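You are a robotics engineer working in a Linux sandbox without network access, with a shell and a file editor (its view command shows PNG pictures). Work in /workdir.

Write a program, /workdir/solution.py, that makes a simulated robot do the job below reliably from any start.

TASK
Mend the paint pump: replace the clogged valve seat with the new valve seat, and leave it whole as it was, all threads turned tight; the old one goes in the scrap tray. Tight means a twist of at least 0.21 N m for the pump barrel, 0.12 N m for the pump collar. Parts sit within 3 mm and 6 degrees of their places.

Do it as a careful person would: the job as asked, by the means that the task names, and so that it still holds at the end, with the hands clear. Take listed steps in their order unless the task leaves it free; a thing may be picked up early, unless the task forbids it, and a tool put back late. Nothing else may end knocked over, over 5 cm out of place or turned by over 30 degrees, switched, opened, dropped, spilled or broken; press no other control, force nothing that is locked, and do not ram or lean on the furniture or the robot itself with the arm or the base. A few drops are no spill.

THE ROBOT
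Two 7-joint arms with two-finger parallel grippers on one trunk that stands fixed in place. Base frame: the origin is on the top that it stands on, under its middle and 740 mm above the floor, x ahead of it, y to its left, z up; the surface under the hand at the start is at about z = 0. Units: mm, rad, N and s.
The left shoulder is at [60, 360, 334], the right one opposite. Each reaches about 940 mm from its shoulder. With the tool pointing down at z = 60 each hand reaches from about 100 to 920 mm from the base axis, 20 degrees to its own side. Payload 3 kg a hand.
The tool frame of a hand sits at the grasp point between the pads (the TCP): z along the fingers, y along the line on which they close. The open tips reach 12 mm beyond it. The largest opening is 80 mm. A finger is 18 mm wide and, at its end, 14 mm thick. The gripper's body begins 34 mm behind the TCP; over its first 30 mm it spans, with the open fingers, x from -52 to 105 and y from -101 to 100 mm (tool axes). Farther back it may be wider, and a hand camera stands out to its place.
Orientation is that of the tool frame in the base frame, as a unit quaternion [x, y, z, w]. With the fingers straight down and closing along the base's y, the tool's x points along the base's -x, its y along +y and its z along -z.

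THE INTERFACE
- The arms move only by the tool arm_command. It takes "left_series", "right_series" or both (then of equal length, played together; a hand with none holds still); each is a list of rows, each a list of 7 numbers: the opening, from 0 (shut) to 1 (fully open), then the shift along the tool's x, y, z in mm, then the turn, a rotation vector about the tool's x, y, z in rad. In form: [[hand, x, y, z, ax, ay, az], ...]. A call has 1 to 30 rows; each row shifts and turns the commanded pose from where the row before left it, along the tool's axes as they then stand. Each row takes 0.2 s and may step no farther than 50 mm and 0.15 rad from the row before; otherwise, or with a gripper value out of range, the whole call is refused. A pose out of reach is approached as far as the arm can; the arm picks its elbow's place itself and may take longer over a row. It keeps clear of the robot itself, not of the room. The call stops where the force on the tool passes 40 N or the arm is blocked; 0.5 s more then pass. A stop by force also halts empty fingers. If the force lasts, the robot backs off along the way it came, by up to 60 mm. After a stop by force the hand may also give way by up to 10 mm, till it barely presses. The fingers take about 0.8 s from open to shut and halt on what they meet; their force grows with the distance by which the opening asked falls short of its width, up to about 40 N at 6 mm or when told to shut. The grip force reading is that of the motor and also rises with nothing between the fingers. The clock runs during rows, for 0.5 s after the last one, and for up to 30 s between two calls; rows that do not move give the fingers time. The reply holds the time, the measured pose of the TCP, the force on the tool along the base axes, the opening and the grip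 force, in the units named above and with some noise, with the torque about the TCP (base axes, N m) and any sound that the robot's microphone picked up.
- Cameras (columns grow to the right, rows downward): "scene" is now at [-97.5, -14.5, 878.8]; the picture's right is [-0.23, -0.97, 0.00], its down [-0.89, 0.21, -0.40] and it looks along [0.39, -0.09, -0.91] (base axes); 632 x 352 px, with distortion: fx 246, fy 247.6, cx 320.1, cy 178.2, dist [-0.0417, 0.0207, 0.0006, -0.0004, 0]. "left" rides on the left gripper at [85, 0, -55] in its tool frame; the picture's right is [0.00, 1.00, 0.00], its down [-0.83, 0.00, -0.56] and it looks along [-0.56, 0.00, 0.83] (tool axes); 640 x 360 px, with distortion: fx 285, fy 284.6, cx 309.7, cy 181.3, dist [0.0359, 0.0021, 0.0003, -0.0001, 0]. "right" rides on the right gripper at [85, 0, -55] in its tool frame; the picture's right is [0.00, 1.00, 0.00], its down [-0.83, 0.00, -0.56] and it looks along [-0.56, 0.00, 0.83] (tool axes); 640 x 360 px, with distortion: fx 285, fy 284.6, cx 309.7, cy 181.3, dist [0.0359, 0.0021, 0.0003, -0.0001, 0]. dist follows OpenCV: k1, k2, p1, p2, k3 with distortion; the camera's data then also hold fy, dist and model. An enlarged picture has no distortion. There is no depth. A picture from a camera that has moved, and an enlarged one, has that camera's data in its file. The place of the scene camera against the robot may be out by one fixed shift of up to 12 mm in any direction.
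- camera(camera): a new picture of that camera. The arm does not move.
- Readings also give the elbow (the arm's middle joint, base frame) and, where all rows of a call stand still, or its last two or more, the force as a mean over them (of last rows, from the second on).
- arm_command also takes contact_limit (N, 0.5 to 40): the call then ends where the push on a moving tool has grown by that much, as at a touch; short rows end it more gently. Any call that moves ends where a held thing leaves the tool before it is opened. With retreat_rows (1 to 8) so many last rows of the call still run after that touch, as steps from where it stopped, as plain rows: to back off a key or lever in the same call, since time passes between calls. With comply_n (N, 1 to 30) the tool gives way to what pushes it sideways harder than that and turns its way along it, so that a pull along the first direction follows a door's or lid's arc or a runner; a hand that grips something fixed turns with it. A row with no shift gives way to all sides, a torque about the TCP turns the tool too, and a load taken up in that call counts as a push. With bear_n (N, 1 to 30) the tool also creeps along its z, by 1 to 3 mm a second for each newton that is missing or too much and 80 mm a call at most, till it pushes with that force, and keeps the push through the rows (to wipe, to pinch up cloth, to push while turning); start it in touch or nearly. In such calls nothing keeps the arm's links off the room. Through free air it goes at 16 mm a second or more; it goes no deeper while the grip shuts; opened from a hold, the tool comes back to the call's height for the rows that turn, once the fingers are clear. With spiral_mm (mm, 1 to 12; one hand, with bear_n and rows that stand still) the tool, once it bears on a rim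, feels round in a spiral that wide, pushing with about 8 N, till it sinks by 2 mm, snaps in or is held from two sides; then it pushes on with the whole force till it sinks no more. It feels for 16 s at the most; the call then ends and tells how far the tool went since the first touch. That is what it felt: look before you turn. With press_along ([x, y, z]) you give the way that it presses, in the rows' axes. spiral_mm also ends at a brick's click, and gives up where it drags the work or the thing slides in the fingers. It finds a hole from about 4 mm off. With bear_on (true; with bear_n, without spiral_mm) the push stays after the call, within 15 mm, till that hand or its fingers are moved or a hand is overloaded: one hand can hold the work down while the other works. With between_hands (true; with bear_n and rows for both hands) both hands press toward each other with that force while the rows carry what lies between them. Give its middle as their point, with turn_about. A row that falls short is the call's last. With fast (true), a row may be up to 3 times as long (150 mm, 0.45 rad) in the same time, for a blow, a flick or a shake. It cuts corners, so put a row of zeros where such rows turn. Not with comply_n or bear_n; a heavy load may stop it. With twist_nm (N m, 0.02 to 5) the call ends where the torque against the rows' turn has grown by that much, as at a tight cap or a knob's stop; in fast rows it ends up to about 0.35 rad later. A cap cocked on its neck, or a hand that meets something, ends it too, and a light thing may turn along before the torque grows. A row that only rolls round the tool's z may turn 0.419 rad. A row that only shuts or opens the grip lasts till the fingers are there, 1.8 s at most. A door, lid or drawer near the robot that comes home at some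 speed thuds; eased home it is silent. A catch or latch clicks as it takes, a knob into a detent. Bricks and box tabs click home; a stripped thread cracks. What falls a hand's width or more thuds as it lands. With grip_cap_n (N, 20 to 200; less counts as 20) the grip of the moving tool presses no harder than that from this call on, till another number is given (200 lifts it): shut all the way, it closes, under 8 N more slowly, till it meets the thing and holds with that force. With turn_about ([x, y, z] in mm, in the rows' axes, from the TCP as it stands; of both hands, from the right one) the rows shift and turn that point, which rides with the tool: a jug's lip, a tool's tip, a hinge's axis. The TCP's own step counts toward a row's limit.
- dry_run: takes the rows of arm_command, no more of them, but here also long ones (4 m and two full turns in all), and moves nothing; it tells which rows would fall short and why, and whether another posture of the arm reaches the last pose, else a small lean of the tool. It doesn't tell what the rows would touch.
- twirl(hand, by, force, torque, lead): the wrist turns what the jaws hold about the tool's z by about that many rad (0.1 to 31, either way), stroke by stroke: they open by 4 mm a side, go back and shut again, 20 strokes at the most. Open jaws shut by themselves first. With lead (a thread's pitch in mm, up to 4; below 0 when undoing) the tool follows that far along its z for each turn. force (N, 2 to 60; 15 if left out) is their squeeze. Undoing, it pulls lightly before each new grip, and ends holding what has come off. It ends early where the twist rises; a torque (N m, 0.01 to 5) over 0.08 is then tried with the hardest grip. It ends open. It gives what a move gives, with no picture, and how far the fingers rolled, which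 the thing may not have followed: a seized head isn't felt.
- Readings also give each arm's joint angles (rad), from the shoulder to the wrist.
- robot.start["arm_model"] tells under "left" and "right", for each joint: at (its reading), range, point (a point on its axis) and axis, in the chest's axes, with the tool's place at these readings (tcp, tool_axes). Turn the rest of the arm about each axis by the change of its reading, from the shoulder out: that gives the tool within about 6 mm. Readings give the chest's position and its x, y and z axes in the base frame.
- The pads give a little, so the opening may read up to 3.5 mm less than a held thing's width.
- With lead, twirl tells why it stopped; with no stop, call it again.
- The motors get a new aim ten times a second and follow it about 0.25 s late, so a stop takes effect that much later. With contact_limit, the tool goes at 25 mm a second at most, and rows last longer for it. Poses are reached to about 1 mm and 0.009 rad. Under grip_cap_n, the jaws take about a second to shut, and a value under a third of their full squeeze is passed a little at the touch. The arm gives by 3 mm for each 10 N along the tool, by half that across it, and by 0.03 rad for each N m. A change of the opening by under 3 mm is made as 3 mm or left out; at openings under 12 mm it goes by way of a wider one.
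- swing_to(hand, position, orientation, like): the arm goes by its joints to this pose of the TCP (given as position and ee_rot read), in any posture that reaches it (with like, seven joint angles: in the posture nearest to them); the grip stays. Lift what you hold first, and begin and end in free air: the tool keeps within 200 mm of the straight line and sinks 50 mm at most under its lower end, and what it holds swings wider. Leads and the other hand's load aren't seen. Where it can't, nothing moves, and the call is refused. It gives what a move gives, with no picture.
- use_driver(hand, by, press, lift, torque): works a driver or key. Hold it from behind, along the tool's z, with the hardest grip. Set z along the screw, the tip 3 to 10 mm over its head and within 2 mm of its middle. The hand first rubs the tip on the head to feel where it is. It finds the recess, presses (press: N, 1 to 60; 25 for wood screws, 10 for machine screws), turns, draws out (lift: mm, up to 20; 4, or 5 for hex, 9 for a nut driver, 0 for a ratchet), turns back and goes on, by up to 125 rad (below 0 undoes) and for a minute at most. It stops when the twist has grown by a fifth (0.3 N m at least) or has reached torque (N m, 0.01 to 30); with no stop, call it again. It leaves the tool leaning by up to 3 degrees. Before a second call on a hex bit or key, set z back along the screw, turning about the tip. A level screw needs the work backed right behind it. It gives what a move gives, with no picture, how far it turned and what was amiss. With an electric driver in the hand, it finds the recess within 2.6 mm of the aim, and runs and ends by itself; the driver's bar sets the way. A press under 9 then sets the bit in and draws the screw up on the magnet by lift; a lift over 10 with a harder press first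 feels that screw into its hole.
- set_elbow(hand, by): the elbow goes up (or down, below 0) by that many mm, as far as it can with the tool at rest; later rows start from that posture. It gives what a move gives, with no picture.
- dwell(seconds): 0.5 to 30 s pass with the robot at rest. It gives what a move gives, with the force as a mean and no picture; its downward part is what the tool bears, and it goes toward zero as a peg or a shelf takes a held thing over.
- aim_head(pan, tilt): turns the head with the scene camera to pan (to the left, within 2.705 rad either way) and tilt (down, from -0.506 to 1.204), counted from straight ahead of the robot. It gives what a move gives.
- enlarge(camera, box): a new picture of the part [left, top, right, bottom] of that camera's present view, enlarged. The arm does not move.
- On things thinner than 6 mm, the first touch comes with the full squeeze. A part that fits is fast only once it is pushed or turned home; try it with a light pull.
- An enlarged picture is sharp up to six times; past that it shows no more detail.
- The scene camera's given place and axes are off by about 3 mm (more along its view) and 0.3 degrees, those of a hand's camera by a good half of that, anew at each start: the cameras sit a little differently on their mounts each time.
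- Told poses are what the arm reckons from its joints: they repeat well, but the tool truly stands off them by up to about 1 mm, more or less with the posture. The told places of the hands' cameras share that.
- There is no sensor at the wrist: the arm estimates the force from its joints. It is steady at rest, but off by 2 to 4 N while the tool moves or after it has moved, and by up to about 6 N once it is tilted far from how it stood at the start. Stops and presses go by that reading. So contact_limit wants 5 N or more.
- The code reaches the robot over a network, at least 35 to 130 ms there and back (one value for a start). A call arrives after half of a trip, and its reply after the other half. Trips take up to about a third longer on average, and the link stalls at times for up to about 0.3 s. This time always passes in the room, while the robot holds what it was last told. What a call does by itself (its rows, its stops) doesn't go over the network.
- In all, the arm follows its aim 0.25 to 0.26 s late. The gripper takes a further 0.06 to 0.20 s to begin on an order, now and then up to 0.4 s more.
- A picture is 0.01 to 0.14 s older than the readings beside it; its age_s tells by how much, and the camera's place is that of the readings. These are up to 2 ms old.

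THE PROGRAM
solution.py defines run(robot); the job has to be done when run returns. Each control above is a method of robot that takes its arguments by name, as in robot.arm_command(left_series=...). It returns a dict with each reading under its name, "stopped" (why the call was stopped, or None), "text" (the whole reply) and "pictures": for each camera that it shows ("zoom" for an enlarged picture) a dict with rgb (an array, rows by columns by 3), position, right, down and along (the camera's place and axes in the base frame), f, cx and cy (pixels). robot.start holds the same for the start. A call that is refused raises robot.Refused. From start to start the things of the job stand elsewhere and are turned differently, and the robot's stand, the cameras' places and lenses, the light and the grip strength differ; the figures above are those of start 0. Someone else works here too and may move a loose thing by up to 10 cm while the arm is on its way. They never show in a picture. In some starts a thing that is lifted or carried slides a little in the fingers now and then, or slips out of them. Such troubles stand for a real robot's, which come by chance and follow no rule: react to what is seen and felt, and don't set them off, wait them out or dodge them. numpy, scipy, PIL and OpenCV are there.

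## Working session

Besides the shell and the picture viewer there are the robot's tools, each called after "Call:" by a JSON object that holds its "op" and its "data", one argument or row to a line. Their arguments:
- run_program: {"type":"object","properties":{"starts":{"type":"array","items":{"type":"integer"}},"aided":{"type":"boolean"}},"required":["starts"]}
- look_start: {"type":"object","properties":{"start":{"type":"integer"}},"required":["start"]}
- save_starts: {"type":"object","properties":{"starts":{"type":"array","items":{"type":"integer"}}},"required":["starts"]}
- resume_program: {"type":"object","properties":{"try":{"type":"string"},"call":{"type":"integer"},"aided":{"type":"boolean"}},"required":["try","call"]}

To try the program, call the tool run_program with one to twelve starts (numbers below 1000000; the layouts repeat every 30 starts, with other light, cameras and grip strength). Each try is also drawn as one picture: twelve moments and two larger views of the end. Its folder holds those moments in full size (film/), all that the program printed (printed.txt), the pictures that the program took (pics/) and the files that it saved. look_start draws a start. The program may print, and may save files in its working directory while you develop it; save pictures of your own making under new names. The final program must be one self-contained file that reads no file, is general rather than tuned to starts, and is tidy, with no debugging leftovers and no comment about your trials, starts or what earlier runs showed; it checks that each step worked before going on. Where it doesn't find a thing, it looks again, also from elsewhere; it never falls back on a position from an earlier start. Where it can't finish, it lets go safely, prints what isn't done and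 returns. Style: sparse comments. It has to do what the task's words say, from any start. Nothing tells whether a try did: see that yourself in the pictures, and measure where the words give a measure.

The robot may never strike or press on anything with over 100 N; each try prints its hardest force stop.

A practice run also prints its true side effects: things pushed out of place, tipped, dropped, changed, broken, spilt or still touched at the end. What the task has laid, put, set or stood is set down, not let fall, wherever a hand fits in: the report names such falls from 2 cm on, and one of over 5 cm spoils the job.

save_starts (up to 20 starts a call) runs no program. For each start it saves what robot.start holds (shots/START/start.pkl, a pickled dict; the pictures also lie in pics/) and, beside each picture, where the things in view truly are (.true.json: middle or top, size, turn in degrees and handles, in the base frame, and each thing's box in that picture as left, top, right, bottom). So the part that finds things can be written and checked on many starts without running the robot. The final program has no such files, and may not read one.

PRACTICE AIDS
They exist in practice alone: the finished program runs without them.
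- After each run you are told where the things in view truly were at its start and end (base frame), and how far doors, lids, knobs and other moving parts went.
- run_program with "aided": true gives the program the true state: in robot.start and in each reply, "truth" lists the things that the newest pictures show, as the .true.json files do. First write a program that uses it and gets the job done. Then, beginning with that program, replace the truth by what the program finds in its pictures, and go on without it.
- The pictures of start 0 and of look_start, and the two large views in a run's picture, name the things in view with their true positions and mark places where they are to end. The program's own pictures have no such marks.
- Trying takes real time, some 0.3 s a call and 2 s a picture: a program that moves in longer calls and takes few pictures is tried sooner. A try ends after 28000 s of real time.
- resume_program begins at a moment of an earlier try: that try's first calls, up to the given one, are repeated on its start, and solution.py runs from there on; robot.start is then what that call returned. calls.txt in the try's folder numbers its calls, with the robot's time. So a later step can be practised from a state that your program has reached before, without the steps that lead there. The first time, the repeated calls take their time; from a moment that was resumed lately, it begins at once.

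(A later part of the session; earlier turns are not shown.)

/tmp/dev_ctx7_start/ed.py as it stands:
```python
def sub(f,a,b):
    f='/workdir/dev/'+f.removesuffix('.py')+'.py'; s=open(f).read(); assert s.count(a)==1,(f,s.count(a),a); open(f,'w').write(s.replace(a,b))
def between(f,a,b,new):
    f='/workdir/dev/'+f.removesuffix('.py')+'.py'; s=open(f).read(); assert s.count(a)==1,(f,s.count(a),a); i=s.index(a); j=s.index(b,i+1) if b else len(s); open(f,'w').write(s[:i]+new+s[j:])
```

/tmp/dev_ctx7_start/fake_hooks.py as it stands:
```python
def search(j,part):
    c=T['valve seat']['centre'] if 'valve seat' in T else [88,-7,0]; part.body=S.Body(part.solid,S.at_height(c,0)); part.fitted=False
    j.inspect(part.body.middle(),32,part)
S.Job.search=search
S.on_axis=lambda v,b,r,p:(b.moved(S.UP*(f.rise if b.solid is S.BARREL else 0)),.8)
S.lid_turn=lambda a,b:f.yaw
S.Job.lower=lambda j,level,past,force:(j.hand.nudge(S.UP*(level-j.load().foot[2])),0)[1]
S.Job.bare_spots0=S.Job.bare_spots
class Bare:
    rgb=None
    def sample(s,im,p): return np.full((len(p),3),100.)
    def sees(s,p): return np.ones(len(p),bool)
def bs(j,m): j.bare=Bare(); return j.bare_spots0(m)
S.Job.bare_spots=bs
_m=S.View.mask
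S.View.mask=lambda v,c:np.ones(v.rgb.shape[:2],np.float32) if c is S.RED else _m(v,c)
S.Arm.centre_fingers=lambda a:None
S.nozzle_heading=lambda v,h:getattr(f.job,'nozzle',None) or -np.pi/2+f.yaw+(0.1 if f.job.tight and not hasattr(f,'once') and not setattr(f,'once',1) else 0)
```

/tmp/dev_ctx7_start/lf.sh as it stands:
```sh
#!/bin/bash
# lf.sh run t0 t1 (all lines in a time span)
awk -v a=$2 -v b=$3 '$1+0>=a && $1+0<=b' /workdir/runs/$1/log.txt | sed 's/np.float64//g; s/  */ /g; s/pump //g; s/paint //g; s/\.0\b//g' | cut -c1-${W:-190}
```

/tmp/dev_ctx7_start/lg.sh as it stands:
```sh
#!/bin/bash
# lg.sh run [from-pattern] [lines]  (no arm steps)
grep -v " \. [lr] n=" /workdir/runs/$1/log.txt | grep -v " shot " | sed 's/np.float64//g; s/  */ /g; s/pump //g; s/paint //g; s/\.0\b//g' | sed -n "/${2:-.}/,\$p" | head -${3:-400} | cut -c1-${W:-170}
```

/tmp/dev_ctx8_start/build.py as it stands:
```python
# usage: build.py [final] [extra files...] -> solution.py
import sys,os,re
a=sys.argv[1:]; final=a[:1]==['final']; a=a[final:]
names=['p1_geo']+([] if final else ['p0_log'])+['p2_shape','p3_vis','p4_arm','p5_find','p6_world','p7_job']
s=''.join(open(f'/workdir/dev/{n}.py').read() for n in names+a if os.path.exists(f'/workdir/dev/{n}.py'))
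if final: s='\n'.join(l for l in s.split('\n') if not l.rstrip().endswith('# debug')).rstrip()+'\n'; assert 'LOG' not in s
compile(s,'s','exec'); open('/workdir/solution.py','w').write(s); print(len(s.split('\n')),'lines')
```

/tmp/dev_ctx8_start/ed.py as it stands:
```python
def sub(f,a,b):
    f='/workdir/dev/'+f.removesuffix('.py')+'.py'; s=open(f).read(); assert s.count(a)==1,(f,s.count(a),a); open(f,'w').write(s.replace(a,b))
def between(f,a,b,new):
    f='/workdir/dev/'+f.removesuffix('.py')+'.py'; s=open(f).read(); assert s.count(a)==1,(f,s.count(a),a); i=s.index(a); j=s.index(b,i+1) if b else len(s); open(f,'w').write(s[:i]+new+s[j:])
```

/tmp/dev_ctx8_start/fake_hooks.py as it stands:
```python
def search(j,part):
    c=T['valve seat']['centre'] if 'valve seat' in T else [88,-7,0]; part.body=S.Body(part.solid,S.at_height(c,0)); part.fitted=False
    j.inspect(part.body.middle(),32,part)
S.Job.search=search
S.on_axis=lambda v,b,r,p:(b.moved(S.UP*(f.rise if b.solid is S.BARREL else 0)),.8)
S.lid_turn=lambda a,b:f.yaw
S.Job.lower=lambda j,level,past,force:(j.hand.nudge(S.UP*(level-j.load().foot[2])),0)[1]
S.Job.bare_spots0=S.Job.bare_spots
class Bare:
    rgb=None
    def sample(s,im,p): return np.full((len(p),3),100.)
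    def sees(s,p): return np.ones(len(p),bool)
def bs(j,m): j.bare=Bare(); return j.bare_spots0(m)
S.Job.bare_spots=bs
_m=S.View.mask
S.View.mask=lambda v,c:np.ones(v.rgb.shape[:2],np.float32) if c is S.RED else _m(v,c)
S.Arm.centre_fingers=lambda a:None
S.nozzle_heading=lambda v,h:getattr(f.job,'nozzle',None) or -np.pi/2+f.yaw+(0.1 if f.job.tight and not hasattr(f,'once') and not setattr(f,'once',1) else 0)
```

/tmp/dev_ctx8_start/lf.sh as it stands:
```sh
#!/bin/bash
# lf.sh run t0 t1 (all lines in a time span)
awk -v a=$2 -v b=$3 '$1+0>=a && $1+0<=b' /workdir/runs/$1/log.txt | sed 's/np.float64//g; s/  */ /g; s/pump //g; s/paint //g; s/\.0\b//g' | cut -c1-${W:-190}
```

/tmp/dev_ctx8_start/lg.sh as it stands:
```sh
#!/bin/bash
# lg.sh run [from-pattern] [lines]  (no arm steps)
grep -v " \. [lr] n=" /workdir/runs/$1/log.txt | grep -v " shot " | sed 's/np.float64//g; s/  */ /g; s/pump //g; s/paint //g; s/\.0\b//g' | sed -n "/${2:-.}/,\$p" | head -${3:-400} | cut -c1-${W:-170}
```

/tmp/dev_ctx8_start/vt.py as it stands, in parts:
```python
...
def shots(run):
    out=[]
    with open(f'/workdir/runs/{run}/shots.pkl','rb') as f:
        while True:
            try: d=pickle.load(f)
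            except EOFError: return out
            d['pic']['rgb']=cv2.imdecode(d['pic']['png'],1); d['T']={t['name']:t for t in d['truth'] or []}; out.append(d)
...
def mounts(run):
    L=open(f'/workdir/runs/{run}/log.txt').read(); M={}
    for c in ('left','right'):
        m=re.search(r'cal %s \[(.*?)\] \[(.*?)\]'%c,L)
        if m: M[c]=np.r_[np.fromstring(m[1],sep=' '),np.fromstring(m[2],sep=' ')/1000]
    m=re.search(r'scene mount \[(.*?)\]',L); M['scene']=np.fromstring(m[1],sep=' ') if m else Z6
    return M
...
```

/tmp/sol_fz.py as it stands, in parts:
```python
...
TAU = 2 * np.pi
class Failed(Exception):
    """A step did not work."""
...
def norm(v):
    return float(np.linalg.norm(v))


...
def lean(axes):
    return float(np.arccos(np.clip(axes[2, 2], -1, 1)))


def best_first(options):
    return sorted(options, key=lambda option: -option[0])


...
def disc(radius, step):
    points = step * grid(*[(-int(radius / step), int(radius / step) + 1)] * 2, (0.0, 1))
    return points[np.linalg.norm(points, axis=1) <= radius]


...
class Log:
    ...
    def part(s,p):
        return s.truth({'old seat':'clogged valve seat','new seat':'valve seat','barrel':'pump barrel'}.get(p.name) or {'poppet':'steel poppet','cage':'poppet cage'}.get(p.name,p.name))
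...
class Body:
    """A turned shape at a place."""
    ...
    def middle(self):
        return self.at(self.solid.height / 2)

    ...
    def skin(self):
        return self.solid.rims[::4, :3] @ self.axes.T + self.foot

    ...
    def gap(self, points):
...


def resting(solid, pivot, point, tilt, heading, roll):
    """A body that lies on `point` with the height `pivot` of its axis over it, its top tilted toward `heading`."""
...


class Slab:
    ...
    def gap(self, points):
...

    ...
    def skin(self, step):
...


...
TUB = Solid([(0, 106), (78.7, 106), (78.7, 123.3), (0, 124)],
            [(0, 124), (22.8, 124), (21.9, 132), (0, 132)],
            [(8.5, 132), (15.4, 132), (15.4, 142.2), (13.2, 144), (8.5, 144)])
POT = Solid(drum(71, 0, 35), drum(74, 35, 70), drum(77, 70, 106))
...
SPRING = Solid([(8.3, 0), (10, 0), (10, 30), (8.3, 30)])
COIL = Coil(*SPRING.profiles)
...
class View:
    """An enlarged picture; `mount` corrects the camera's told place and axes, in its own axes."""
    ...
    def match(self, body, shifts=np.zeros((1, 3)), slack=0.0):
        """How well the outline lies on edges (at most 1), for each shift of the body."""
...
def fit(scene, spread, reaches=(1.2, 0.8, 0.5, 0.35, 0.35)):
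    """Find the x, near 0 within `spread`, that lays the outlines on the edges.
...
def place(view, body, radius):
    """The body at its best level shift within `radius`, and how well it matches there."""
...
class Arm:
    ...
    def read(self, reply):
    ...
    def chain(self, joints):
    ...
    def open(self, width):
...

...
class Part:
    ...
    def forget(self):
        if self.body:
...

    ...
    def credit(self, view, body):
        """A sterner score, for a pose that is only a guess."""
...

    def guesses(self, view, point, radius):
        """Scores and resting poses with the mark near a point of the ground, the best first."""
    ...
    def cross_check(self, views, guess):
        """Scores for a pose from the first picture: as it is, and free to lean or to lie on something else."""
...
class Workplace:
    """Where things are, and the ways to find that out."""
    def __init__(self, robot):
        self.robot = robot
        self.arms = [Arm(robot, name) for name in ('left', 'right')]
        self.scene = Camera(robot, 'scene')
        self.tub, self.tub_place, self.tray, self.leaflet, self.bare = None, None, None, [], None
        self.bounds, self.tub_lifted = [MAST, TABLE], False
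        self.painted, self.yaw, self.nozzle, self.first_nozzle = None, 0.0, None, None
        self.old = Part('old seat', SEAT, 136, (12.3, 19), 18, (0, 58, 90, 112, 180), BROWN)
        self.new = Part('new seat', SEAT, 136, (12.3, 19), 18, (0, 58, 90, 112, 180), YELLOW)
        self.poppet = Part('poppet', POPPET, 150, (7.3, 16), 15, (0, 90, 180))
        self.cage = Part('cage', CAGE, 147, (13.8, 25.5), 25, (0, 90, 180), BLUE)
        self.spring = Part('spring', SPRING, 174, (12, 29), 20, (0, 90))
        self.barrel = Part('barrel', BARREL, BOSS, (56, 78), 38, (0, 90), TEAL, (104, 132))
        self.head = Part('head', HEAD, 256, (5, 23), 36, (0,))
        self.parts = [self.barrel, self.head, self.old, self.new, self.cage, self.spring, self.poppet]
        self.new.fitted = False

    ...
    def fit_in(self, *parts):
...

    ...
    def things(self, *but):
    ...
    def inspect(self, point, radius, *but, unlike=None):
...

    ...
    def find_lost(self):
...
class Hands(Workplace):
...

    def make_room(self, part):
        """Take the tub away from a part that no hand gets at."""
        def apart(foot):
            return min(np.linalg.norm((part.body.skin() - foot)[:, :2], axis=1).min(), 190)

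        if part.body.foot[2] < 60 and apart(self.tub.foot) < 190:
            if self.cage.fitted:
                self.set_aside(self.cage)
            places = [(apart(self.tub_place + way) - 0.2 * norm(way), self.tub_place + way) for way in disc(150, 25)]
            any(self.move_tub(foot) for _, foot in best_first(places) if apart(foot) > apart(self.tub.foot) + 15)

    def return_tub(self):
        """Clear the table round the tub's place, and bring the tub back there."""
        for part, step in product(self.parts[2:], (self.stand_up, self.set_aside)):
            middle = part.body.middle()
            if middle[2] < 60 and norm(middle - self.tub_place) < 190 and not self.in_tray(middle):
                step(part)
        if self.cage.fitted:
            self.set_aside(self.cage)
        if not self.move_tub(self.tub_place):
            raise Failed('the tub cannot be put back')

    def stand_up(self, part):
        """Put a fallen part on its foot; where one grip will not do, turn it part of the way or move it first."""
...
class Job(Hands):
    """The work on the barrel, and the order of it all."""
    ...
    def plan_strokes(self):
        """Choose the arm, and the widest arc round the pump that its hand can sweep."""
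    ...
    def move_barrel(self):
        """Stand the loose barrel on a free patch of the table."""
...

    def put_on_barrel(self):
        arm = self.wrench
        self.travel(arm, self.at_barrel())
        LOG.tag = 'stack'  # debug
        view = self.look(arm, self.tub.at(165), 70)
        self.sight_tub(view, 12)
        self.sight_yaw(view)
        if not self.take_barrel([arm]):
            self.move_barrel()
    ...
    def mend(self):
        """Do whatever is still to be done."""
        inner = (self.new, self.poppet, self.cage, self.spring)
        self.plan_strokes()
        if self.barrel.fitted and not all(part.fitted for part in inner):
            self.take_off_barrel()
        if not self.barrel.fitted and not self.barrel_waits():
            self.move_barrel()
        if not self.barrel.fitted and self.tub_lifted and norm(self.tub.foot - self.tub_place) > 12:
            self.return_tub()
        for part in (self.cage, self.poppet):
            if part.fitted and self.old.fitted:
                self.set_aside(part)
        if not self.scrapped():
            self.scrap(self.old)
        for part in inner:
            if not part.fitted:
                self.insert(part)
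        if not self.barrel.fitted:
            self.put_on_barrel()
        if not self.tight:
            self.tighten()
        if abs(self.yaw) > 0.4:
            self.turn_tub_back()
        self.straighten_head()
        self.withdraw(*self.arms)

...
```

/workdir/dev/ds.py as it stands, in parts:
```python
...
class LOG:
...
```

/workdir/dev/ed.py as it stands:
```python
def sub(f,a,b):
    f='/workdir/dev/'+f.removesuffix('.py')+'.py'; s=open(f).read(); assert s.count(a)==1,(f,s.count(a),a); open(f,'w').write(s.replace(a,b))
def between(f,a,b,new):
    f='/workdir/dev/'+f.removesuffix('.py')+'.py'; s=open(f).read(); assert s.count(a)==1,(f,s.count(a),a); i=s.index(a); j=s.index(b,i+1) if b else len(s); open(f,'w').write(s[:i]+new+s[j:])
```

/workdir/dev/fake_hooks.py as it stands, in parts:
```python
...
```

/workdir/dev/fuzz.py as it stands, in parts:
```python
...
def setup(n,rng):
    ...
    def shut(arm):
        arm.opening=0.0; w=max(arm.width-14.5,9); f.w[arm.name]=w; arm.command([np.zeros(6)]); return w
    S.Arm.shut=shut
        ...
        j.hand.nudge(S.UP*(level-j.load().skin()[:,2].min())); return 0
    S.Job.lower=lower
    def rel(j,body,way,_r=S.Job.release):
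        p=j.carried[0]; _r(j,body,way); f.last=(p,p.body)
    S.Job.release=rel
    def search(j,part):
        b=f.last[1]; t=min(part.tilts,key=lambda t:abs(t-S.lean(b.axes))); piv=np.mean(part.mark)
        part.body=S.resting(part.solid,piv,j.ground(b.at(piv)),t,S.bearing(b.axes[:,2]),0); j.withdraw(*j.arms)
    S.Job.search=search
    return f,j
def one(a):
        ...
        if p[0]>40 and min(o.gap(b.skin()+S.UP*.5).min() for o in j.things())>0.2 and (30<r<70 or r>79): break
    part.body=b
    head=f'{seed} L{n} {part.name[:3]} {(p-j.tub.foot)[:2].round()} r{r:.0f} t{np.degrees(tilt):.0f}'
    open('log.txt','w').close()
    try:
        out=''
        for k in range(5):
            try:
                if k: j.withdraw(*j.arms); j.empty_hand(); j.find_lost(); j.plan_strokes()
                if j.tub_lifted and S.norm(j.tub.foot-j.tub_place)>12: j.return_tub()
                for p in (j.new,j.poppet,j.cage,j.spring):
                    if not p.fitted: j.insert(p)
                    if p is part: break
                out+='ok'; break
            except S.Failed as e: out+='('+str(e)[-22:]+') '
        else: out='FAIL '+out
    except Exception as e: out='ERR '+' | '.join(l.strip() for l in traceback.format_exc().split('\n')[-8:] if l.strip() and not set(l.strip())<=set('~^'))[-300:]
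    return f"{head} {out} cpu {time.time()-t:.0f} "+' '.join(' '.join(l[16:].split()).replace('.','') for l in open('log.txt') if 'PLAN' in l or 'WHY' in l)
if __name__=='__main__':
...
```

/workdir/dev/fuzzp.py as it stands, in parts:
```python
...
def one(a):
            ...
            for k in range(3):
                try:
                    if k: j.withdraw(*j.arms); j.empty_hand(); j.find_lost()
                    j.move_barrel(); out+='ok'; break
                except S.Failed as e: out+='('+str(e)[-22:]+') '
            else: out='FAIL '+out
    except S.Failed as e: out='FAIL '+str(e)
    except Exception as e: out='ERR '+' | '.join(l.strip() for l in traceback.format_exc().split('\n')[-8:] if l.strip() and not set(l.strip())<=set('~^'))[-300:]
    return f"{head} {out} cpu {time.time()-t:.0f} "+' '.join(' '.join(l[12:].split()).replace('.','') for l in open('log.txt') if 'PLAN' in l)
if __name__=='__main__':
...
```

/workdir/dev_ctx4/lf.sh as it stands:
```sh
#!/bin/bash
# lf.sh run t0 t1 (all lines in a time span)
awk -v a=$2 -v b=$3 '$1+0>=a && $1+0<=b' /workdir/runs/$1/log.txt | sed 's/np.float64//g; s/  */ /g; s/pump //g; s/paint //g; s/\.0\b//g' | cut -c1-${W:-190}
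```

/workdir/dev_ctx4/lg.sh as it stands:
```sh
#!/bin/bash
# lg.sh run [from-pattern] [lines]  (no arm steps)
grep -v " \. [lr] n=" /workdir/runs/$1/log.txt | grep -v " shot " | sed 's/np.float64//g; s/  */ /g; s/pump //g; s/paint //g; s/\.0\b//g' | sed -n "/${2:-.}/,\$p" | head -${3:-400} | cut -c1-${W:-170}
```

View /tmp/m1.png

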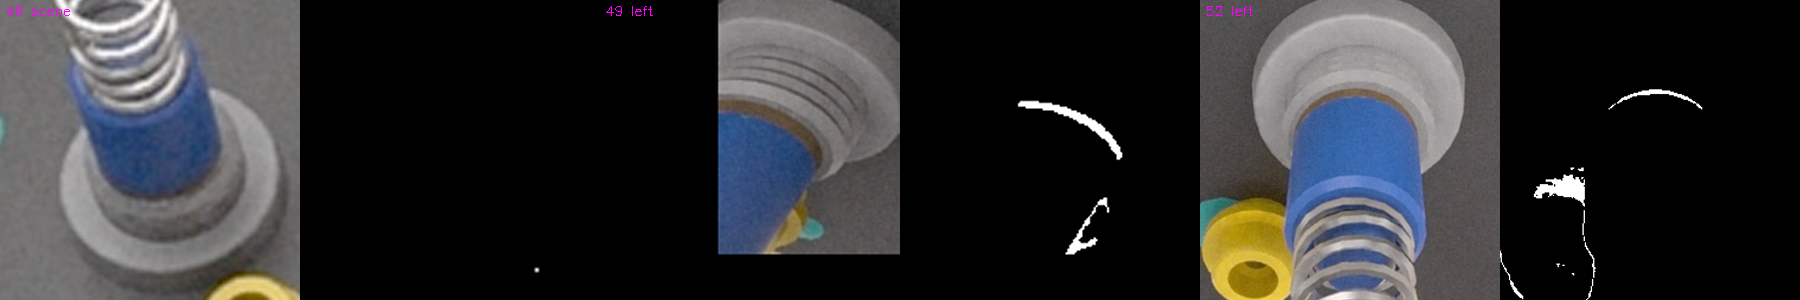

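```bash
cd /workdir; python3 - <<'E'
exec(open('dev/ed.py').read())
between('p6_world',"    def guesses(self, view, point, radius):","        LOG('   identify'",'''    def guesses(self, view, point, radius, leaning=False):
        """Scores and resting poses with the mark near a point of the ground, the best first."""
        step, pivot, tries, found = np.clip(radius / 10, 1, 2.5), np.mean(self.mark), [], []
        shifts, spread = disc(radius, step), [1.5, 1.5, 0.15 if leaning else 1e-4, 0.15, 0.4]
        view.blockers = [b for b in view.blockers if b is not self.body]
        for tilt in np.arange(0.25, self.tilts.max(), 0.25) if leaning else self.tilts:
            solid, rolls = (COIL, (0.5, 1.6, 2.6)) if self.solid is SPRING and tilt > 0.9 else (self.solid, (0,))
            headings = np.arange(0, TAU, min(0.26, 9 / solid.height)) if np.sin(tilt) > 0.1 else (0,)
            for angles in product([tilt], headings, rolls):
                scores = view.match(resting(solid, pivot, point, *angles), shifts, 0.4 * step)
                tries.append((scores.max() + (len(headings) == 1), solid, shifts[scores.argmax()], angles))
        for _, solid, shift, angles in best_first(tries)[:12 if self.colour else 28]:
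            def posed(x):
                return resting(solid, pivot, point + shift + [*x[:2], 0], *(angles + x[2:]))

            body = posed(fit(lambda x: [(view, posed(x))], spread, (step, step, 0.7, 0.45, 0.35)))
            found.append((self.credit(view, body), body))
''')
between('p6_world','        """Scores for a pose from the first picture: as it is','        shifts = np.arange(-12','''        """Scores for a pose from the first picture: as it is, and free to lie on something else."""
        level, leaning = place(views[1], guess, 2.5)[0], np.abs(self.tilts - lean(guess.axes)).min() > 0.01
        yield (self.credit(views[0], guess) + self.credit(views[1], level)) / 2 - 0.04 * leaning, level
''')
between('p6_world',"        if 0.25 < found[0][0] < 0.6:","        score, part.body = found[0]",'''        if 0.2 < found[0][0] < 0.6:
            found = found[:10] + part.guesses(views[0], point, 15, leaning=True)[:4]
            part.body = best_first(found)[0][1]
            views.append(self.inspect(part.body.middle(), radius, part, unlike=views[0].eye))
            views[1].blockers.remove(part.body)
            found = best_first(chain(*(part.cross_check(views, guess) for _, guess in found)))
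''')
E
cat > /tmp/a.py <<'E'
exec(open('/workdir/dev/ds.py').read())
run='038_start61'; S=shots(run); M=mounts(run); ims=[]
g=globals(); A,C=g['Arm'],g['Camera']
g['Arm']=lambda r,n:types.SimpleNamespace(base=np.array([60,360 if n=='left' else -360,0.])); g['Camera']=lambda r,n:None
w=Workplace(None)
for p in w.parts: p.forget()
w.tub=Body(TUB,[300.6,50.9,0]); w.fit_in(w.old,w.poppet)
V=[View(S[k]['pic'],M['left']) for k in (37,38)]
for v in V: v.blockers=w.things()
t=time.time(); pt=np.array([326,47.5,124]); p=w.cage
f=p.guesses(V[0],pt,15); t1=time.time(); f2=p.guesses(V[0],pt,15,True); t2=time.time()
print([(round(np.degrees(lean(b.axes))),round(s,2)) for s,b in f2])
r=best_first(chain(*(p.cross_check(V,g) for _,g in f[:10]+f2[:4]))); print(t1-t,t2-t1,time.time()-t2)
print([(round(np.degrees(lean(b.axes))),round(s,2),b.middle().round()) for s,b in r[:5]])
E
python3 /tmp/a.py; cat /tmp/fz_near.out
```

```text
[(142, np.float64(0.74)), (142, np.float64(0.74)), (144, np.float64(0.52)), (142, np.float64(0.51)), (143, np.float64(0.48)), (142, np.float64(0.47)), (132, np.float64(0.46)), (143, np.float64(0.39)), (142, np.float64(0.37)), (130, np.float64(0.35)), (130, np.float64(0.35)), (44, np.float64(0.33))]
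1.323004961013794 4.221837043762207 3.3664145469665527
[(142, np.float64(0.7), array([332.,  45., 142.])), (142, np.float64(0.7), array([332.,  45., 142.])), (142, np.float64(0.65), array([332.,  45., 141.])), (142, np.float64(0.65), array([332.,  45., 141.])), (142, np.float64(0.3), array([332.,  50., 141.]))]
0 L0 new [89. 24.] r92 t0 (seat cannot be reached) ok cpu 10 l [-100 -50] kes l [ 50 150] l [0 0 0] l [100 50] l [0 0 0]
1 L1 new [76. 97.] r123 t180 ok cpu 34 l [ 0 47 -29] l [ 30 9 -31] l [-45 -17 -75] l [0 0 0]
2 L2 new [ 38. -85.] r93 t90 (eat cannot be stood up) ok cpu 7 r [-125 50] kes l [ 0 70] l [-143 -9 -99] r [125 -50] r [60 0 0]
```

```bash
cd /workdir; for i in $(seq 50); do pgrep -f fuzz.py >/dev/null || break; sleep 10; done; cut -c1-230 /tmp/fz_near.out | tail -17
```

```text
3 L3 new [ 30. -86.] r91 t180 (eat cannot be stood up) ok cpu 75 l [ 50 125] kes l [ 80 150] l [165 47 -29] l [345 -17 95] l [ -50 -125] l [15 0 0]
4 L4 new [ 32. -91.] r97 t0 FAIL (seat cannot be reached) (oom to turn the barrel) (oom to turn the barrel) (oom to turn the barrel) (oom to turn the barrel)  cpu 9 r [-50 100]
5 L5 pop [-116.  -12.] r116 t90 (pet cannot be stood up) ok cpu 13 l [100 0] kes l [ 80 150] r [199 0 90] l [-100 1] l [0 0 0]
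6 L6 pop [-65.  70.] r95 t90 (pet cannot be stood up) ok cpu 13 r [ 75 -75] kes l [ 60 150] r [ -4 0 -90] r [-75 75] r [315 0 0]
7 L7 pop [  21. -119.] r120 t180 ok cpu 28 l [300 47 -19] l [-60 0 -90] l [0 0 0]
8 L8 pop [-53. 113.] r124 t90 (pet cannot be stood up) ok cpu 47 l [ 25 -75] kes l [ 80 150] l [224 -26 -26] l [-45 9 -73] l [-25 75] l [45 0 0]
9 L9 pop [-73. -57.] r93 t180 (pet cannot be stood up) ok cpu 53 l [ 50 100] kes l [ 80 150] l [150 47 -19] l [330 0 90] l [ -50 -100] l [45 0 0]
10 L10 cag [ 43. -78.] r89 t90 (age cannot be stood up) ok cpu 33 r [ 0 100] kes l [ 20 120] l [-175 -17 -99] r [ 0 -100] r [270 0 0]
11 L11 cag [-82. -62.] r102 t180 (age cannot be stood up) ok cpu 53 r [-25 125] kes l [ 50 150] l [270 47 -29] l [180 -17 -17] l [-45 0 -90] r [ 25 -125] r [45 0 0]
12 L12 cag [ 45. 114.] r123 t0 FAIL (cage cannot be reached) (cage cannot be reached) (cage cannot be reached) (cage cannot be reached) (cage cannot be reached)  cpu 22 r [-25 -75] kes l [ 60 150] kes l [ 60 150] kes l [ 60 150] k
13 L13 cag [  46. -109.] r118 t180 ok cpu 26 l [270 47 -19] l [-90 0 -90] l [0 0 0]
14 L14 cag [-27. -92.] r96 t90 (age cannot be stood up) ok cpu 9 r [ 0 125] kes l [60 70] l [51 0 90] r [ 0 -124] r [45 0 0]
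15 L15 spr [-66.  96.] r117 t0 ok cpu 4 l [75 53 53]
16 L16 spr [82. 56.] r99 t90 (ing cannot be stood up) ok cpu 17 r [0 0 0] r [-75 -75] kes l [ 40 130] r [134 34 34] l [-45 17 -73] r [75 75] r [0 0 0] r [255 0 0]
17 L17 spr [-88.  42.] r97 t0 (ring cannot be reached) ok cpu 12 r [0 0 0] r [ 75 -75] kes l [60 30] r [0 0 0] r [-75 75] r [0 0 0] r [165 0 0]
18 L18 spr [-22. 110.] r112 t0 (ring cannot be reached) ok cpu 14 r [0 0 0] r [ 50 -75] kes l [ 60 150] r [ 0 -9 -9] r [-50 76] r [0 0 0] r [120 0 0]
19 L19 spr [-19. 120.] r122 t90 (ing cannot be stood up) ok cpu 17 l [0 0 0] l [ 50 -75] kes l [70 30] r [382 -17 -17] l [300 0 90] l [-50 75] l [0 0 0] l [285 0 0]
```

```bash
cd /workdir; python3 - <<'E'
exec(open('dev/ed.py').read())
sub('p7_job',"""        self.plan_strokes()
        if self.barrel.fitted and not all""","""        tub_aside = self.tub_lifted and norm(self.tub.foot - self.tub_place) > 12
        if not tub_aside:
            self.plan_strokes()
        if self.barrel.fitted and not all""")
sub('p7_job',"""        if not self.barrel.fitted and self.tub_lifted and norm(self.tub.foot - self.tub_place) > 12:
""","""        if tub_aside:
""")
sub('p7_job',"""            raise Failed('the tub cannot be put back')
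""","""            raise Failed('the tub cannot be put back')
        self.tub_lifted = False
""")
sub('p7_job',"""    def put_on_barrel(self):""","""    def make_room(self, part):
        barrel, tub = (body.gap(part.body.skin()).min() for body in (self.barrel.body, Body(POT, self.tub.foot)))
        if part is not self.barrel and barrel < min(tub, 130):
            self.move_barrel()
        else:
            super().make_room(part)

    def put_on_barrel(self):""")
sub('p7_job',"""        tub_aside = self.tub_lifted and norm(self.tub.foot - self.tub_place) > 12
        if not tub_aside:
""","""        if not self.tub_aside:
""")
sub('p7_job',"        if tub_aside:\n","        if self.tub_aside:\n")
for f in ('p6_world','p7_job'):
    p=f'dev/{f}.py'; s=open(p).read().replace('tub_lifted','tub_aside'); open(p,'w').write(s)
sub('fuzz',"""j.find_lost(); j.plan_strokes()
                if j.tub_lifted and S.norm(j.tub.foot-j.tub_place)>12: j.return_tub()""","""j.find_lost()
                if j.tub_aside: j.return_tub()""")
sub('fuzz',"w=max(arm.width-14.5,9)","w=38 if arm.width==58 else max(arm.width-14.5,9)")
sub('fuzz',"    S.Job.search=search\n","    S.Job.search=search; S.Job.sight_pump=lambda j:S.Body(S.PUMP,j.held.foot,j.held.axes)\n")
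sub('fuzz',"' '.join(l[16:].split())","' '.join(l[12:].split())")
E
grep -n "tub_aside" dev/p*.py; python3 dev/build.py; cp solution.py /tmp/sol_fz.py; (SOL=/tmp/sol_fz.py OMP_NUM_THREADS=1 nohup sh -c 'python3 dev/fuzz.py near 20 40 > /tmp/fz_near.out 2>&1; python3 dev/fuzz.py any 100 60 > /tmp/fz_any.out 2>&1;  python3 dev/fuzzp.py lie 200 20 > /tmp/fz_lie.out 2>&1; python3 dev/fuzzp.py swing 300 20 > /tmp/fz_swing.out 2>&1' >/dev/null 2>&1 &) ; python3 dev/build.py x30
```

```text
dev/p6_world.py:81:        self.bounds, self.tub_aside = [MAST, TABLE], False
dev/p6_world.py:228:                if before is None or norm(self.tub.foot - before.foot) > 20 and not self.tub_aside:
dev/p7_job.py:273:            self.tub_aside = True
dev/p7_job.py:302:        self.tub_aside = False
dev/p7_job.py:735:        if not self.tub_aside:
dev/p7_job.py:741:        if self.tub_aside:
2184 lines
2226 lines
```

Call:
{"op": "run_program", "data": {
  "starts": [61,67,69,70,62,63,64,65],
  "aided": true
}}

```text
start 61: the program ran to its end; ended at 799 s after 503 calls; force stops 0; side effects: pump valve old was dropped, not set down; picture: runs/039_start61/film.png
truly, at the start (base frame, mm): valve seat middle [119.0, -14.0, 10.0], turned -70.0 degrees; pump barrel middle [300.0, 50.0, 178.0], turned -90.0 degrees; pump collar middle [300.0, 50.0, 222.0], turned -90.0 degrees; pump head middle [300.0, 29.0, 270.0], turned -90.0 degrees; pump scrap top [180.0, -144.0, 4.0], turned -80.0 degrees; leaflet middle [589.0, -190.0, 133.0], turned -90.0 degrees; easel back leg middle [903.0, 251.0, 553.0], turned to -0.0 degrees (shut 0.0, open 30.0)
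truly, at the end (base frame, mm): valve seat middle [300.0, 50.0, 146.0], turned -70.0 degrees; steel poppet middle [300.0, 50.0, 159.0], turned -90.0 degrees; poppet cage middle [656.0, 77.0, 13.0], turned 133.0 degrees; spring middle [369.0, 66.0, 134.0], turned -17.0 degrees; pump barrel middle [289.0, 210.0, 46.0], turned 38.0 degrees; pump collar middle [289.0, 210.0, 90.0], turned 38.0 degrees; pump head middle [283.0, 191.0, 112.0], turned -109.0 degrees; clogged valve seat middle [203.0, -121.0, 14.0], turned -97.0 degrees; pump scrap top [180.0, -144.0, 4.0], turned -80.0 degrees
truly, parts that move: easel back leg turns from 0 (shut) to 30 (open) degrees: -0 at the start, -0 to -0 on the way, -0 at the end
Not done: the cage cannot be stood up; the pump is not whole; the threads are not known to be tight
['INJECT drop cage [356. 50. 190.]', "TROUBLE a part slipped from the left hand ['mend:2080', 'set", 'INJECT drop old seat [ 178. -144. 191.]', "TROUBLE a part slipped from the left hand ['mend:2082', 'scr", 'INJECT drop new seat [136. -18. 157.]', "TROUBLE a part slipped from the left hand ['mend:2085', 'ins", "TROUBLE the cage cannot be stood up ['mend:2085', 'insert:16", "TROUBLE the cage cannot be stood up ['mend:2085', 'insert:16", "TROUBLE the cage cannot be stood up ['mend:2085', 'insert:16", "TROUBLE the cage cannot be stood up ['mend:2085', 'insert:16"]

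start 67: the program ran to its end; ended at 1049 s after 811 calls; force stops 1, the hardest at 42 N; side effects: none; picture: runs/039_start67/film.png
truly, at the start (base frame, mm): valve seat middle [446.0, -45.0, 10.0], turned -130.0 degrees; pump plunger middle [350.0, 150.0, 236.0], turned -90.0 degrees; pump barrel middle [350.0, 150.0, 178.0], turned -90.0 degrees; pump collar middle [350.0, 150.0, 222.0], turned -90.0 degrees; pump head middle [350.0, 129.0, 270.0], turned -90.0 degrees; pump scrap top [358.0, -174.0, 4.0], turned -116.0 degrees; paint tub middle [350.0, 150.0, 72.0], turned -90.0 degrees; leaflet middle [639.0, -36.0, 133.0], turned -89.0 degrees
truly, at the end (base frame, mm): valve seat middle [350.0, 100.0, 146.0], turned -124.0 degrees; steel poppet middle [350.0, 100.0, 159.0], turned -89.0 degrees; poppet cage middle [389.0, 139.0, 142.0], turned -89.0 degrees; spring middle [389.0, 139.0, 166.0], turned -89.0 degrees; pump barrel middle [296.0, 319.0, 46.0], turned 36.0 degrees; pump collar middle [296.0, 319.0, 90.0], turned 36.0 degrees; pump head middle [287.0, 300.0, 112.0], turned -115.0 degrees; clogged valve seat middle [357.0, -181.0, 14.0], turned -98.0 degrees; pump scrap top [358.0, -174.0, 4.0], turned -116.0 degrees
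Not done: the barrel cannot be stood on the table; the pump is not whole; the threads are not known to be tight
['INJECT swing barrel [410. 302. 114.]', "TROUBLE the left arm was held up ['mend:2073', 'take_off_bar", 'INJECT drop old seat [374. 77. 169.]', "TROUBLE a part slipped from the left hand ['mend:2082', 'scr", "TROUBLE the barrel cannot be stood on the table ['mend:2087'", "TROUBLE the barrel cannot be stood on the table ['mend:2087'", "TROUBLE the barrel cannot be stood on the table ['mend:2087'", "TROUBLE the barrel cannot be stood on the table ['mend:2087'"]

start 69: the program ran to its end; ended at 1016 s after 624 calls; force stops 0; side effects: pump tub was pushed out of place; pump valve old was dropped, not set down; picture: runs/039_start69/film.png
truly, at the start (base frame, mm): valve seat middle [243.0, -29.0, 10.0], turned -175.0 degrees; pump barrel middle [350.0, 100.0, 178.0], turned -90.0 degrees; pump collar middle [350.0, 100.0, 222.0], turned -90.0 degrees; pump head middle [350.0, 79.0, 270.0], turned -90.0 degrees; pump scrap top [289.0, -176.0, 4.0], turned -111.0 degrees; leaflet middle [582.0, -235.0, 133.0], turned -84.0 degrees; paint tub middle [350.0, 100.0, 72.0], turned -90.0 degrees
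truly, at the end (base frame, mm): valve seat middle [273.0, 25.0, 146.0], turned -176.0 degrees; steel poppet middle [273.0, 25.0, 159.0], turned -89.0 degrees; poppet cage middle [409.0, 179.0, 13.0], turned -131.0 degrees; spring middle [456.0, 208.0, 15.0], turned -1.0 degrees; pump barrel middle [439.0, 240.0, 46.0], turned 65.0 degrees; pump collar middle [439.0, 240.0, 90.0], turned 65.0 degrees; pump head middle [441.0, 219.0, 112.0], turned -85.0 degrees; clogged valve seat middle [297.0, -172.0, 14.0], turned -87.0 degrees; pump scrap top [289.0, -176.0, 4.0], turned -111.0 degrees
Not done: the cage is not where it was; the pump is not whole; the threads are not known to be tight
['INJECT swing barrel [438. 240. 112.]', 'INJECT drop cage [390. 139. 190.]', "TROUBLE a part slipped from the left hand ['mend:2080', 'set", 'INJECT drop poppet [389. 140. 158.]', "TROUBLE a part slipped from the left hand ['mend:2080', 'set", 'INJECT drop old seat [ 293. -183. 159.]', "TROUBLE a part slipped from the left hand ['mend:2082', 'scr", "TROUBLE the cage cannot be stood up ['mend:2085', 'insert:16", "TROUBLE the right arm was held up ['mend:2077', 'return_tub:", "TROUBLE the cage is not where it was ['mend:2077', 'return_t", "TROUBLE the cage is not where it was ['mend:2077', 'return_t", "TROUBLE the cage is not where it was ['mend:2077', 'return_t", "TROUBLE the cage is not where it was ['mend:2077', 'return_t"]

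start 70: the program ran to its end; ended at 1511 s after 899 calls; force stops 0; side effects: none; picture: runs/039_start70/film.png
truly, at the start (base frame, mm): valve seat middle [116.0, -48.0, 10.0], turned -39.0 degrees; pump barrel middle [200.0, 100.0, 178.0], turned -90.0 degrees; pump collar middle [200.0, 100.0, 222.0], turned -90.0 degrees; pump head middle [200.0, 79.0, 270.0], turned -90.0 degrees; pump scrap top [186.0, -194.0, 4.0], turned -106.0 degrees; easel back leg middle [803.0, 301.0, 553.0], turned to -0.0 degrees (shut 0.0, open 30.0); table easel middle [816.0, 448.0, 605.0], turned 175.0 degrees; leaflet middle [451.0, -212.0, 133.0], turned -94.0 degrees
truly, at the end (base frame, mm): pump plunger middle [200.0, 100.0, 236.0], turned -29.0 degrees; pump barrel middle [200.0, 100.0, 186.0], turned 38.0 degrees; pump collar middle [200.0, 100.0, 230.0], turned 38.0 degrees; pump head middle [218.0, 90.0, 270.0], turned -29.0 degrees; clogged valve seat middle [185.0, -195.0, 14.0], turned -30.0 degrees; pump scrap top [186.0, -194.0, 4.0], turned -106.0 degrees; paint tub middle [200.0, 100.0, 72.0], turned -90.0 degrees; scrap tray middle [186.0, -194.0, 14.0], turned -106.0 degrees; leaflet middle [451.0, -212.0, 133.0], turned -94.0 degrees
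truly, parts that move: easel back leg turns from 0 (shut) to 30 (open) degrees: -0 at the start, -0 to -0 on the way, -0 at the end
barrel set on; stopping here
['INJECT drop cage [255. 100. 189.]', "TROUBLE a part slipped from the right hand ['mend:2080', 'se", 'INJECT drop new seat [186. -27. 168.]', "TROUBLE a part slipped from the left hand ['mend:2085', 'ins", "TROUBLE the spring is not where it was ['mend:2085', 'insert", 'INJECT drop spring [257. 98. 160.]', 'TROUBLE the spring does not meet the ground where it should ', "TROUBLE it found no way there; nothing moved ['spot_tub:1097", "TROUBLE it found no way there; nothing moved ['spot_tub:1097", "TROUBLE it found no way there; nothing moved ['spot_tub:1097", 'INJECT swing barrel [203. 104. 296.]', "TROUBLE the barrel has shifted in the fingers ['mend:2087', "]

start 62: the program ran to its end; ended at 704 s after 478 calls; force stops 0; side effects: none; picture: runs/039_start62/film.png
truly, at the start (base frame, mm): pump barrel middle [250.0, 100.0, 178.0], turned -90.0 degrees; pump collar middle [250.0, 100.0, 222.0], turned -90.0 degrees; pump head middle [250.0, 79.0, 270.0], turned -90.0 degrees; pump scrap top [291.0, -91.0, 4.0], turned -110.0 degrees; leaflet middle [531.0, 25.0, 133.0], turned -94.0 degrees
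truly, at the end (base frame, mm): pump plunger middle [250.0, 100.0, 236.0], turned -91.0 degrees; pump barrel middle [250.0, 99.0, 186.0], turned -93.0 degrees; pump collar middle [250.0, 99.0, 230.0], turned -93.0 degrees; pump head middle [250.0, 79.0, 270.0], turned -91.0 degrees; clogged valve seat middle [292.0, -91.0, 14.0], turned -104.0 degrees; pump scrap top [291.0, -91.0, 4.0], turned -110.0 degrees; paint tub middle [250.0, 99.0, 72.0], turned -90.0 degrees; leaflet middle [531.0, 25.0, 133.0], turned -94.0 degrees; scrap tray middle [291.0, -91.0, 14.0], turned -110.0 degrees
barrel set on; stopping here
['INJECT drop new seat [128. -45. 160.]', "TROUBLE a part slipped from the right hand ['mend:2085', 'in"]

start 63: the program ran to its end; ended at 718 s after 451 calls; force stops 3, the hardest at 40 N; side effects: none; picture: runs/039_start63/film.png
truly, at the start (base frame, mm): valve seat middle [416.0, 18.0, 10.0], turned 115.0 degrees; pump barrel middle [350.0, 150.0, 178.0], turned -90.0 degrees; pump collar middle [350.0, 150.0, 222.0], turned -90.0 degrees; pump head middle [350.0, 129.0, 270.0], turned -90.0 degrees; pump scrap top [161.0, 1.0, 4.0], turned 46.0 degrees; leaflet middle [604.0, 67.0, 133.0], turned -93.0 degrees
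truly, at the end (base frame, mm): valve seat middle [409.0, 86.0, 12.0], turned -97.0 degrees; steel poppet middle [10.0, 257.0, 8.0], turned 162.0 degrees; poppet cage middle [162.0, 280.0, 12.0], turned -49.0 degrees; spring middle [157.0, 310.0, 10.0], turned 21.0 degrees; pump barrel middle [408.0, 300.0, 46.0], turned 54.0 degrees; pump collar middle [408.0, 300.0, 90.0], turned 54.0 degrees; pump head middle [408.0, 279.0, 112.0], turned -89.0 degrees; clogged valve seat middle [161.0, -2.0, 14.0], turned -15.0 degrees; pump scrap top [161.0, 1.0, 4.0], turned 46.0 degrees
Not done: the tub is not where it was; the new seat is not fitted; the pump is not whole; the threads are not known to be tight
['INJECT drop new seat [350. 150. 198.]', "TROUBLE a part slipped from the left hand ['mend:2085', 'ins", "TROUBLE the tub is not where it was ['mend:2085', 'insert:16", "TROUBLE the tub is not where it was ['mend:2077', 'return_tu", "TROUBLE the tub is not where it was ['mend:2077', 'return_tu", "TROUBLE the tub is not where it was ['mend:2077', 'return_tu"]

start 64: the program ran to its end; ended at 922 s after 643 calls; force stops 0; side effects: none; picture: runs/039_start64/film.png
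truly, at the start (base frame, mm): valve seat middle [331.0, 19.0, 10.0], turned -172.0 degrees; pump barrel middle [300.0, 150.0, 178.0], turned -90.0 degrees; pump collar middle [300.0, 150.0, 222.0], turned -90.0 degrees; pump head middle [300.0, 129.0, 270.0], turned -90.0 degrees; pump scrap top [245.0, -118.0, 4.0], turned -129.0 degrees; leaflet middle [499.0, -31.0, 133.0], turned -89.0 degrees; paint tub middle [300.0, 150.0, 72.0], turned -90.0 degrees
truly, at the end (base frame, mm): pump plunger middle [300.0, 149.0, 236.0], turned -93.0 degrees; pump barrel middle [300.0, 150.0, 186.0], turned -103.0 degrees; pump collar middle [300.0, 150.0, 230.0], turned -103.0 degrees; pump head middle [299.0, 129.0, 270.0], turned -93.0 degrees; clogged valve seat middle [245.0, -119.0, 14.0], turned -89.0 degrees; pump scrap top [245.0, -118.0, 4.0], turned -129.0 degrees; paint tub middle [300.0, 150.0, 72.0], turned -90.0 degrees; leaflet middle [499.0, -31.0, 133.0], turned -89.0 degrees; scrap tray middle [245.0, -118.0, 14.0], turned -129.0 degrees
barrel set on; stopping here
["TROUBLE the new seat is not where it was ['mend:2085', 'inse", 'INJECT drop poppet [298. 149. 179.]', "TROUBLE a part slipped from the right hand ['mend:2085', 'in"]

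start 65: the program ran to its end; ended at 1092 s after 797 calls; force stops 0; side effects: none; picture: runs/039_start65/film.png
truly, at the start (base frame, mm): valve seat middle [466.0, -20.0, 10.0], turned 120.0 degrees; pump barrel middle [350.0, 100.0, 178.0], turned -90.0 degrees; pump collar middle [350.0, 100.0, 222.0], turned -90.0 degrees; pump head middle [350.0, 79.0, 270.0], turned -90.0 degrees; pump scrap top [176.0, -73.0, 4.0], turned -69.0 degrees; leaflet middle [630.0, -155.0, 133.0], turned -97.0 degrees; paint tub middle [350.0, 100.0, 72.0], turned -90.0 degrees
truly, at the end (base frame, mm): pump plunger middle [350.0, 103.0, 236.0], turned -85.0 degrees; pump barrel middle [350.0, 102.0, 186.0], turned -88.0 degrees; pump collar middle [350.0, 102.0, 230.0], turned -88.0 degrees; pump head middle [351.0, 82.0, 270.0], turned -85.0 degrees; clogged valve seat middle [176.0, -76.0, 14.0], turned 48.0 degrees; pump scrap top [176.0, -73.0, 4.0], turned -69.0 degrees; paint tub middle [350.0, 102.0, 72.0], turned -90.0 degrees; scrap tray middle [176.0, -73.0, 14.0], turned -69.0 degrees; leaflet middle [630.0, -155.0, 133.0], turned -97.0 degrees
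barrel set on; stopping here
['INJECT drop cage [389. 141. 164.]', "TROUBLE a part slipped from the left hand ['mend:2080', 'set", 'INJECT drop spring [350. 103. 211.]', "TROUBLE the spring does not sit right ['mend:2085', 'insert:", "TROUBLE the spring does not go into its place ['mend:2085', "]
```

```bash
cd /workdir; dev/lg.sh 039_start63 INJECT 22; grep -n "PLAN tub" runs/039_start63/log.txt | head -2; t=$(grep "PLAN tub" runs/039_start63/log.txt | head -1 | awk '{print $1}'); dev/lf.sh 039_start63 $t $(python3 -c "print($t+35)")
```

```text
 414 INJECT drop new seat [350. 150. 198.]
 419.4 TROUBLE a part slipped from the left hand ['mend:2085', 'insert:1691', 'fetch:1670', 'carry:1531', 'reach:1036', 'travel:733', 'go:708', 'move:701', 'command2:2218
 435.2 leaflet (array([513. , 70.5, 0. ]), (-0.03499999999999944)) tray (array([158.5, -1.5, 0. ]), (0.8))
 444.4 tub [350.35 150.75] 0.82 [('tub', [350, 150, 72], -90, 0)]
 444.4 stack new seat [-0.03 0.1 1.33] 1 0 [('valve seat', [409, 86, 12], -97, 60)]
 450.1 identify new seat [409.6 77.36 0. ] [(58, (0.21)), (58, (0.18)), (90, (0.17)), (58, (0.17))]
 461.9 identify new seat [408.25 76.78 0. ] [(58, (0.17)), (58, (0.17)), (112, (0.16)), (58, (0.16))]
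 473.5 identify new seat [408.31 87.5 0. ] [(58, (0.63)), (58, (0.63)), (90, (0.37)), (112, (0.33))]
 477.6 identify new seat [409.04 87.71 0. ] [(58, (0.62)), (58, (0.62)), (90, (0.35)), (112, (0.31))]
 477.6 found new seat [408.87 87.87 11.64] [(58, (0.62)), (58, (0.62)), (90, (0.35)), (112, (0.31)), (112, (0.3))] [('valve seat', [409, 86, 12], -97, 60)]
 477.6 PLAN strokes l [ 70. 150.]
 501 PLAN tub r [-100. 74.]
 503.2 tub [349.89 149.46] 0.71 [('tub', [350, 150, 72], -90, 0)]
 521.1 tub [275.74 203.96] -0.05 [('tub', [342, 148, 72], -96, 0)]
 521.1 TROUBLE the tub is not where it was ['mend:2085', 'insert:1689', 'stand_up:1652', 'make_room:1971', 'make_room:1625', '<genexpr>:1625', 'move_tub:1613', 'sight_tub
 538.9 leaflet (array([514. , 71.5, 0. ]), (-0.039999999999999446)) tray (array([159.25, -0.75, 0. ]), (0.8))
 548 tub [342.63 149.66] 0.81 [('tub', [342, 148, 72], -96, 0)]
 563.8 PLAN tub r [-93. 75.]
 565.6 tub [341.63 148.06] 0.74 [('tub', [342, 148, 72], -96, 0)]
 580.2 tub [289.59 192.21] 0.08 [('tub', [332, 149, 72], -101, 0)]
 580.2 TROUBLE the tub is not where it was ['mend:2077', 'return_tub:1632', 'stand_up:1652', 'make_room:1971', 'make_room:1625', '<genexpr>:1625', 'move_tub:1613', 'sight
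 597.8 leaflet (array([514. , 71.5, 0. ]), (-0.039999999999999446)) tray (array([160., 0., 0.]), (0.8))
305: 501.0 PLAN tub r [-100.   74.]
333: 563.8 PLAN tub r [-93.  75.]
 501 . r n=4 p=[349.3 150.2 193.4] s=[ 0.5 -0.1] w=80.1 f=[ 0.1 0. -1. ] tz=0.15 q3=0.73 
 501 PLAN tub r [-100. 74.]
 503.2 . r n=1 p=[349.8 150. 193.5] s=[ 0.3 -0.1] w=45.1 f=[-0.1 0. -0.8] tz=0.14 q3=0.73 
 503.2 shot 55 right tub
 503.2 tub [349.89 149.46] 0.71 [('tub', [350, 150, 72], -90, 0)]
 506.8 . r n=9 p=[349.5 148.7 150.1] s=[-0.2 0. ] w=45.1 f=[-0.1 1.1 0.6] tz=0.18 q3=0.67 
 508.6 . r n=1 p=[349.7 149.5 149.2] s=[-0.1 0. ] w=45.1 f=[ 0.1 0.1 -0.1] tz=0.1 q3=0.67 
 511.2 . r n=1 p=[349.6 150.2 149.1] s=[-0.1 -0.1] w=30.5 f=[ 0.6 4.4 -0.4] tz=0.08 q3=0.67 
 517.5 . r n=30 p=[274.7 208.2 170.4] s=[ 0.3 -0.8] w=7.3 f=[-0.5 -3.6 6.3] tz=0.03 q3=0.71 ['heard: thud, thud', 'stopped in row 28 (right hand): the held thing left the tool; the commanded
 519.6 . r n=1 p=[274.6 208.4 170.7] s=[ 0.3 -0.8] w=44.5 f=[-0.7 0.3 -0.2] tz=0.1 q3=0.71 
 521.1 . r n=5 p=[275.2 207.4 211.7] s=[ 0.3 -0.2] w=44.5 f=[0.3 0.2 0.3] tz=0.07 q3=0.75 
 521.1 shot 56 right tub
 521.1 tub [275.74 203.96] -0.05 [('tub', [342, 148, 72], -96, 0)]
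 521.1 TROUBLE the tub is not where it was ['mend:2085', 'insert:1689', 'stand_up:1652', 'make_room:1971', 'make_room:1625', '<genexpr>:1625', 'move_tub:1613', 'sight_tub:1155']
 528.3 . r n=9 p=[274.9 206.7 297. ] s=[ 0.3 -0.2] w=44.5 f=[-1.4 0.7 -1.3] tz=-0.03 q3=0.81 {'contact_limit': 20} 
 530.2 . r n=4 p=[274.8 206.9 330.2] s=[ 0.5 -0.3] w=44.5 f=[-0.2 -0.9 0. ] tz=-0.08 q3=0.82 {'contact_limit': 20} 
```

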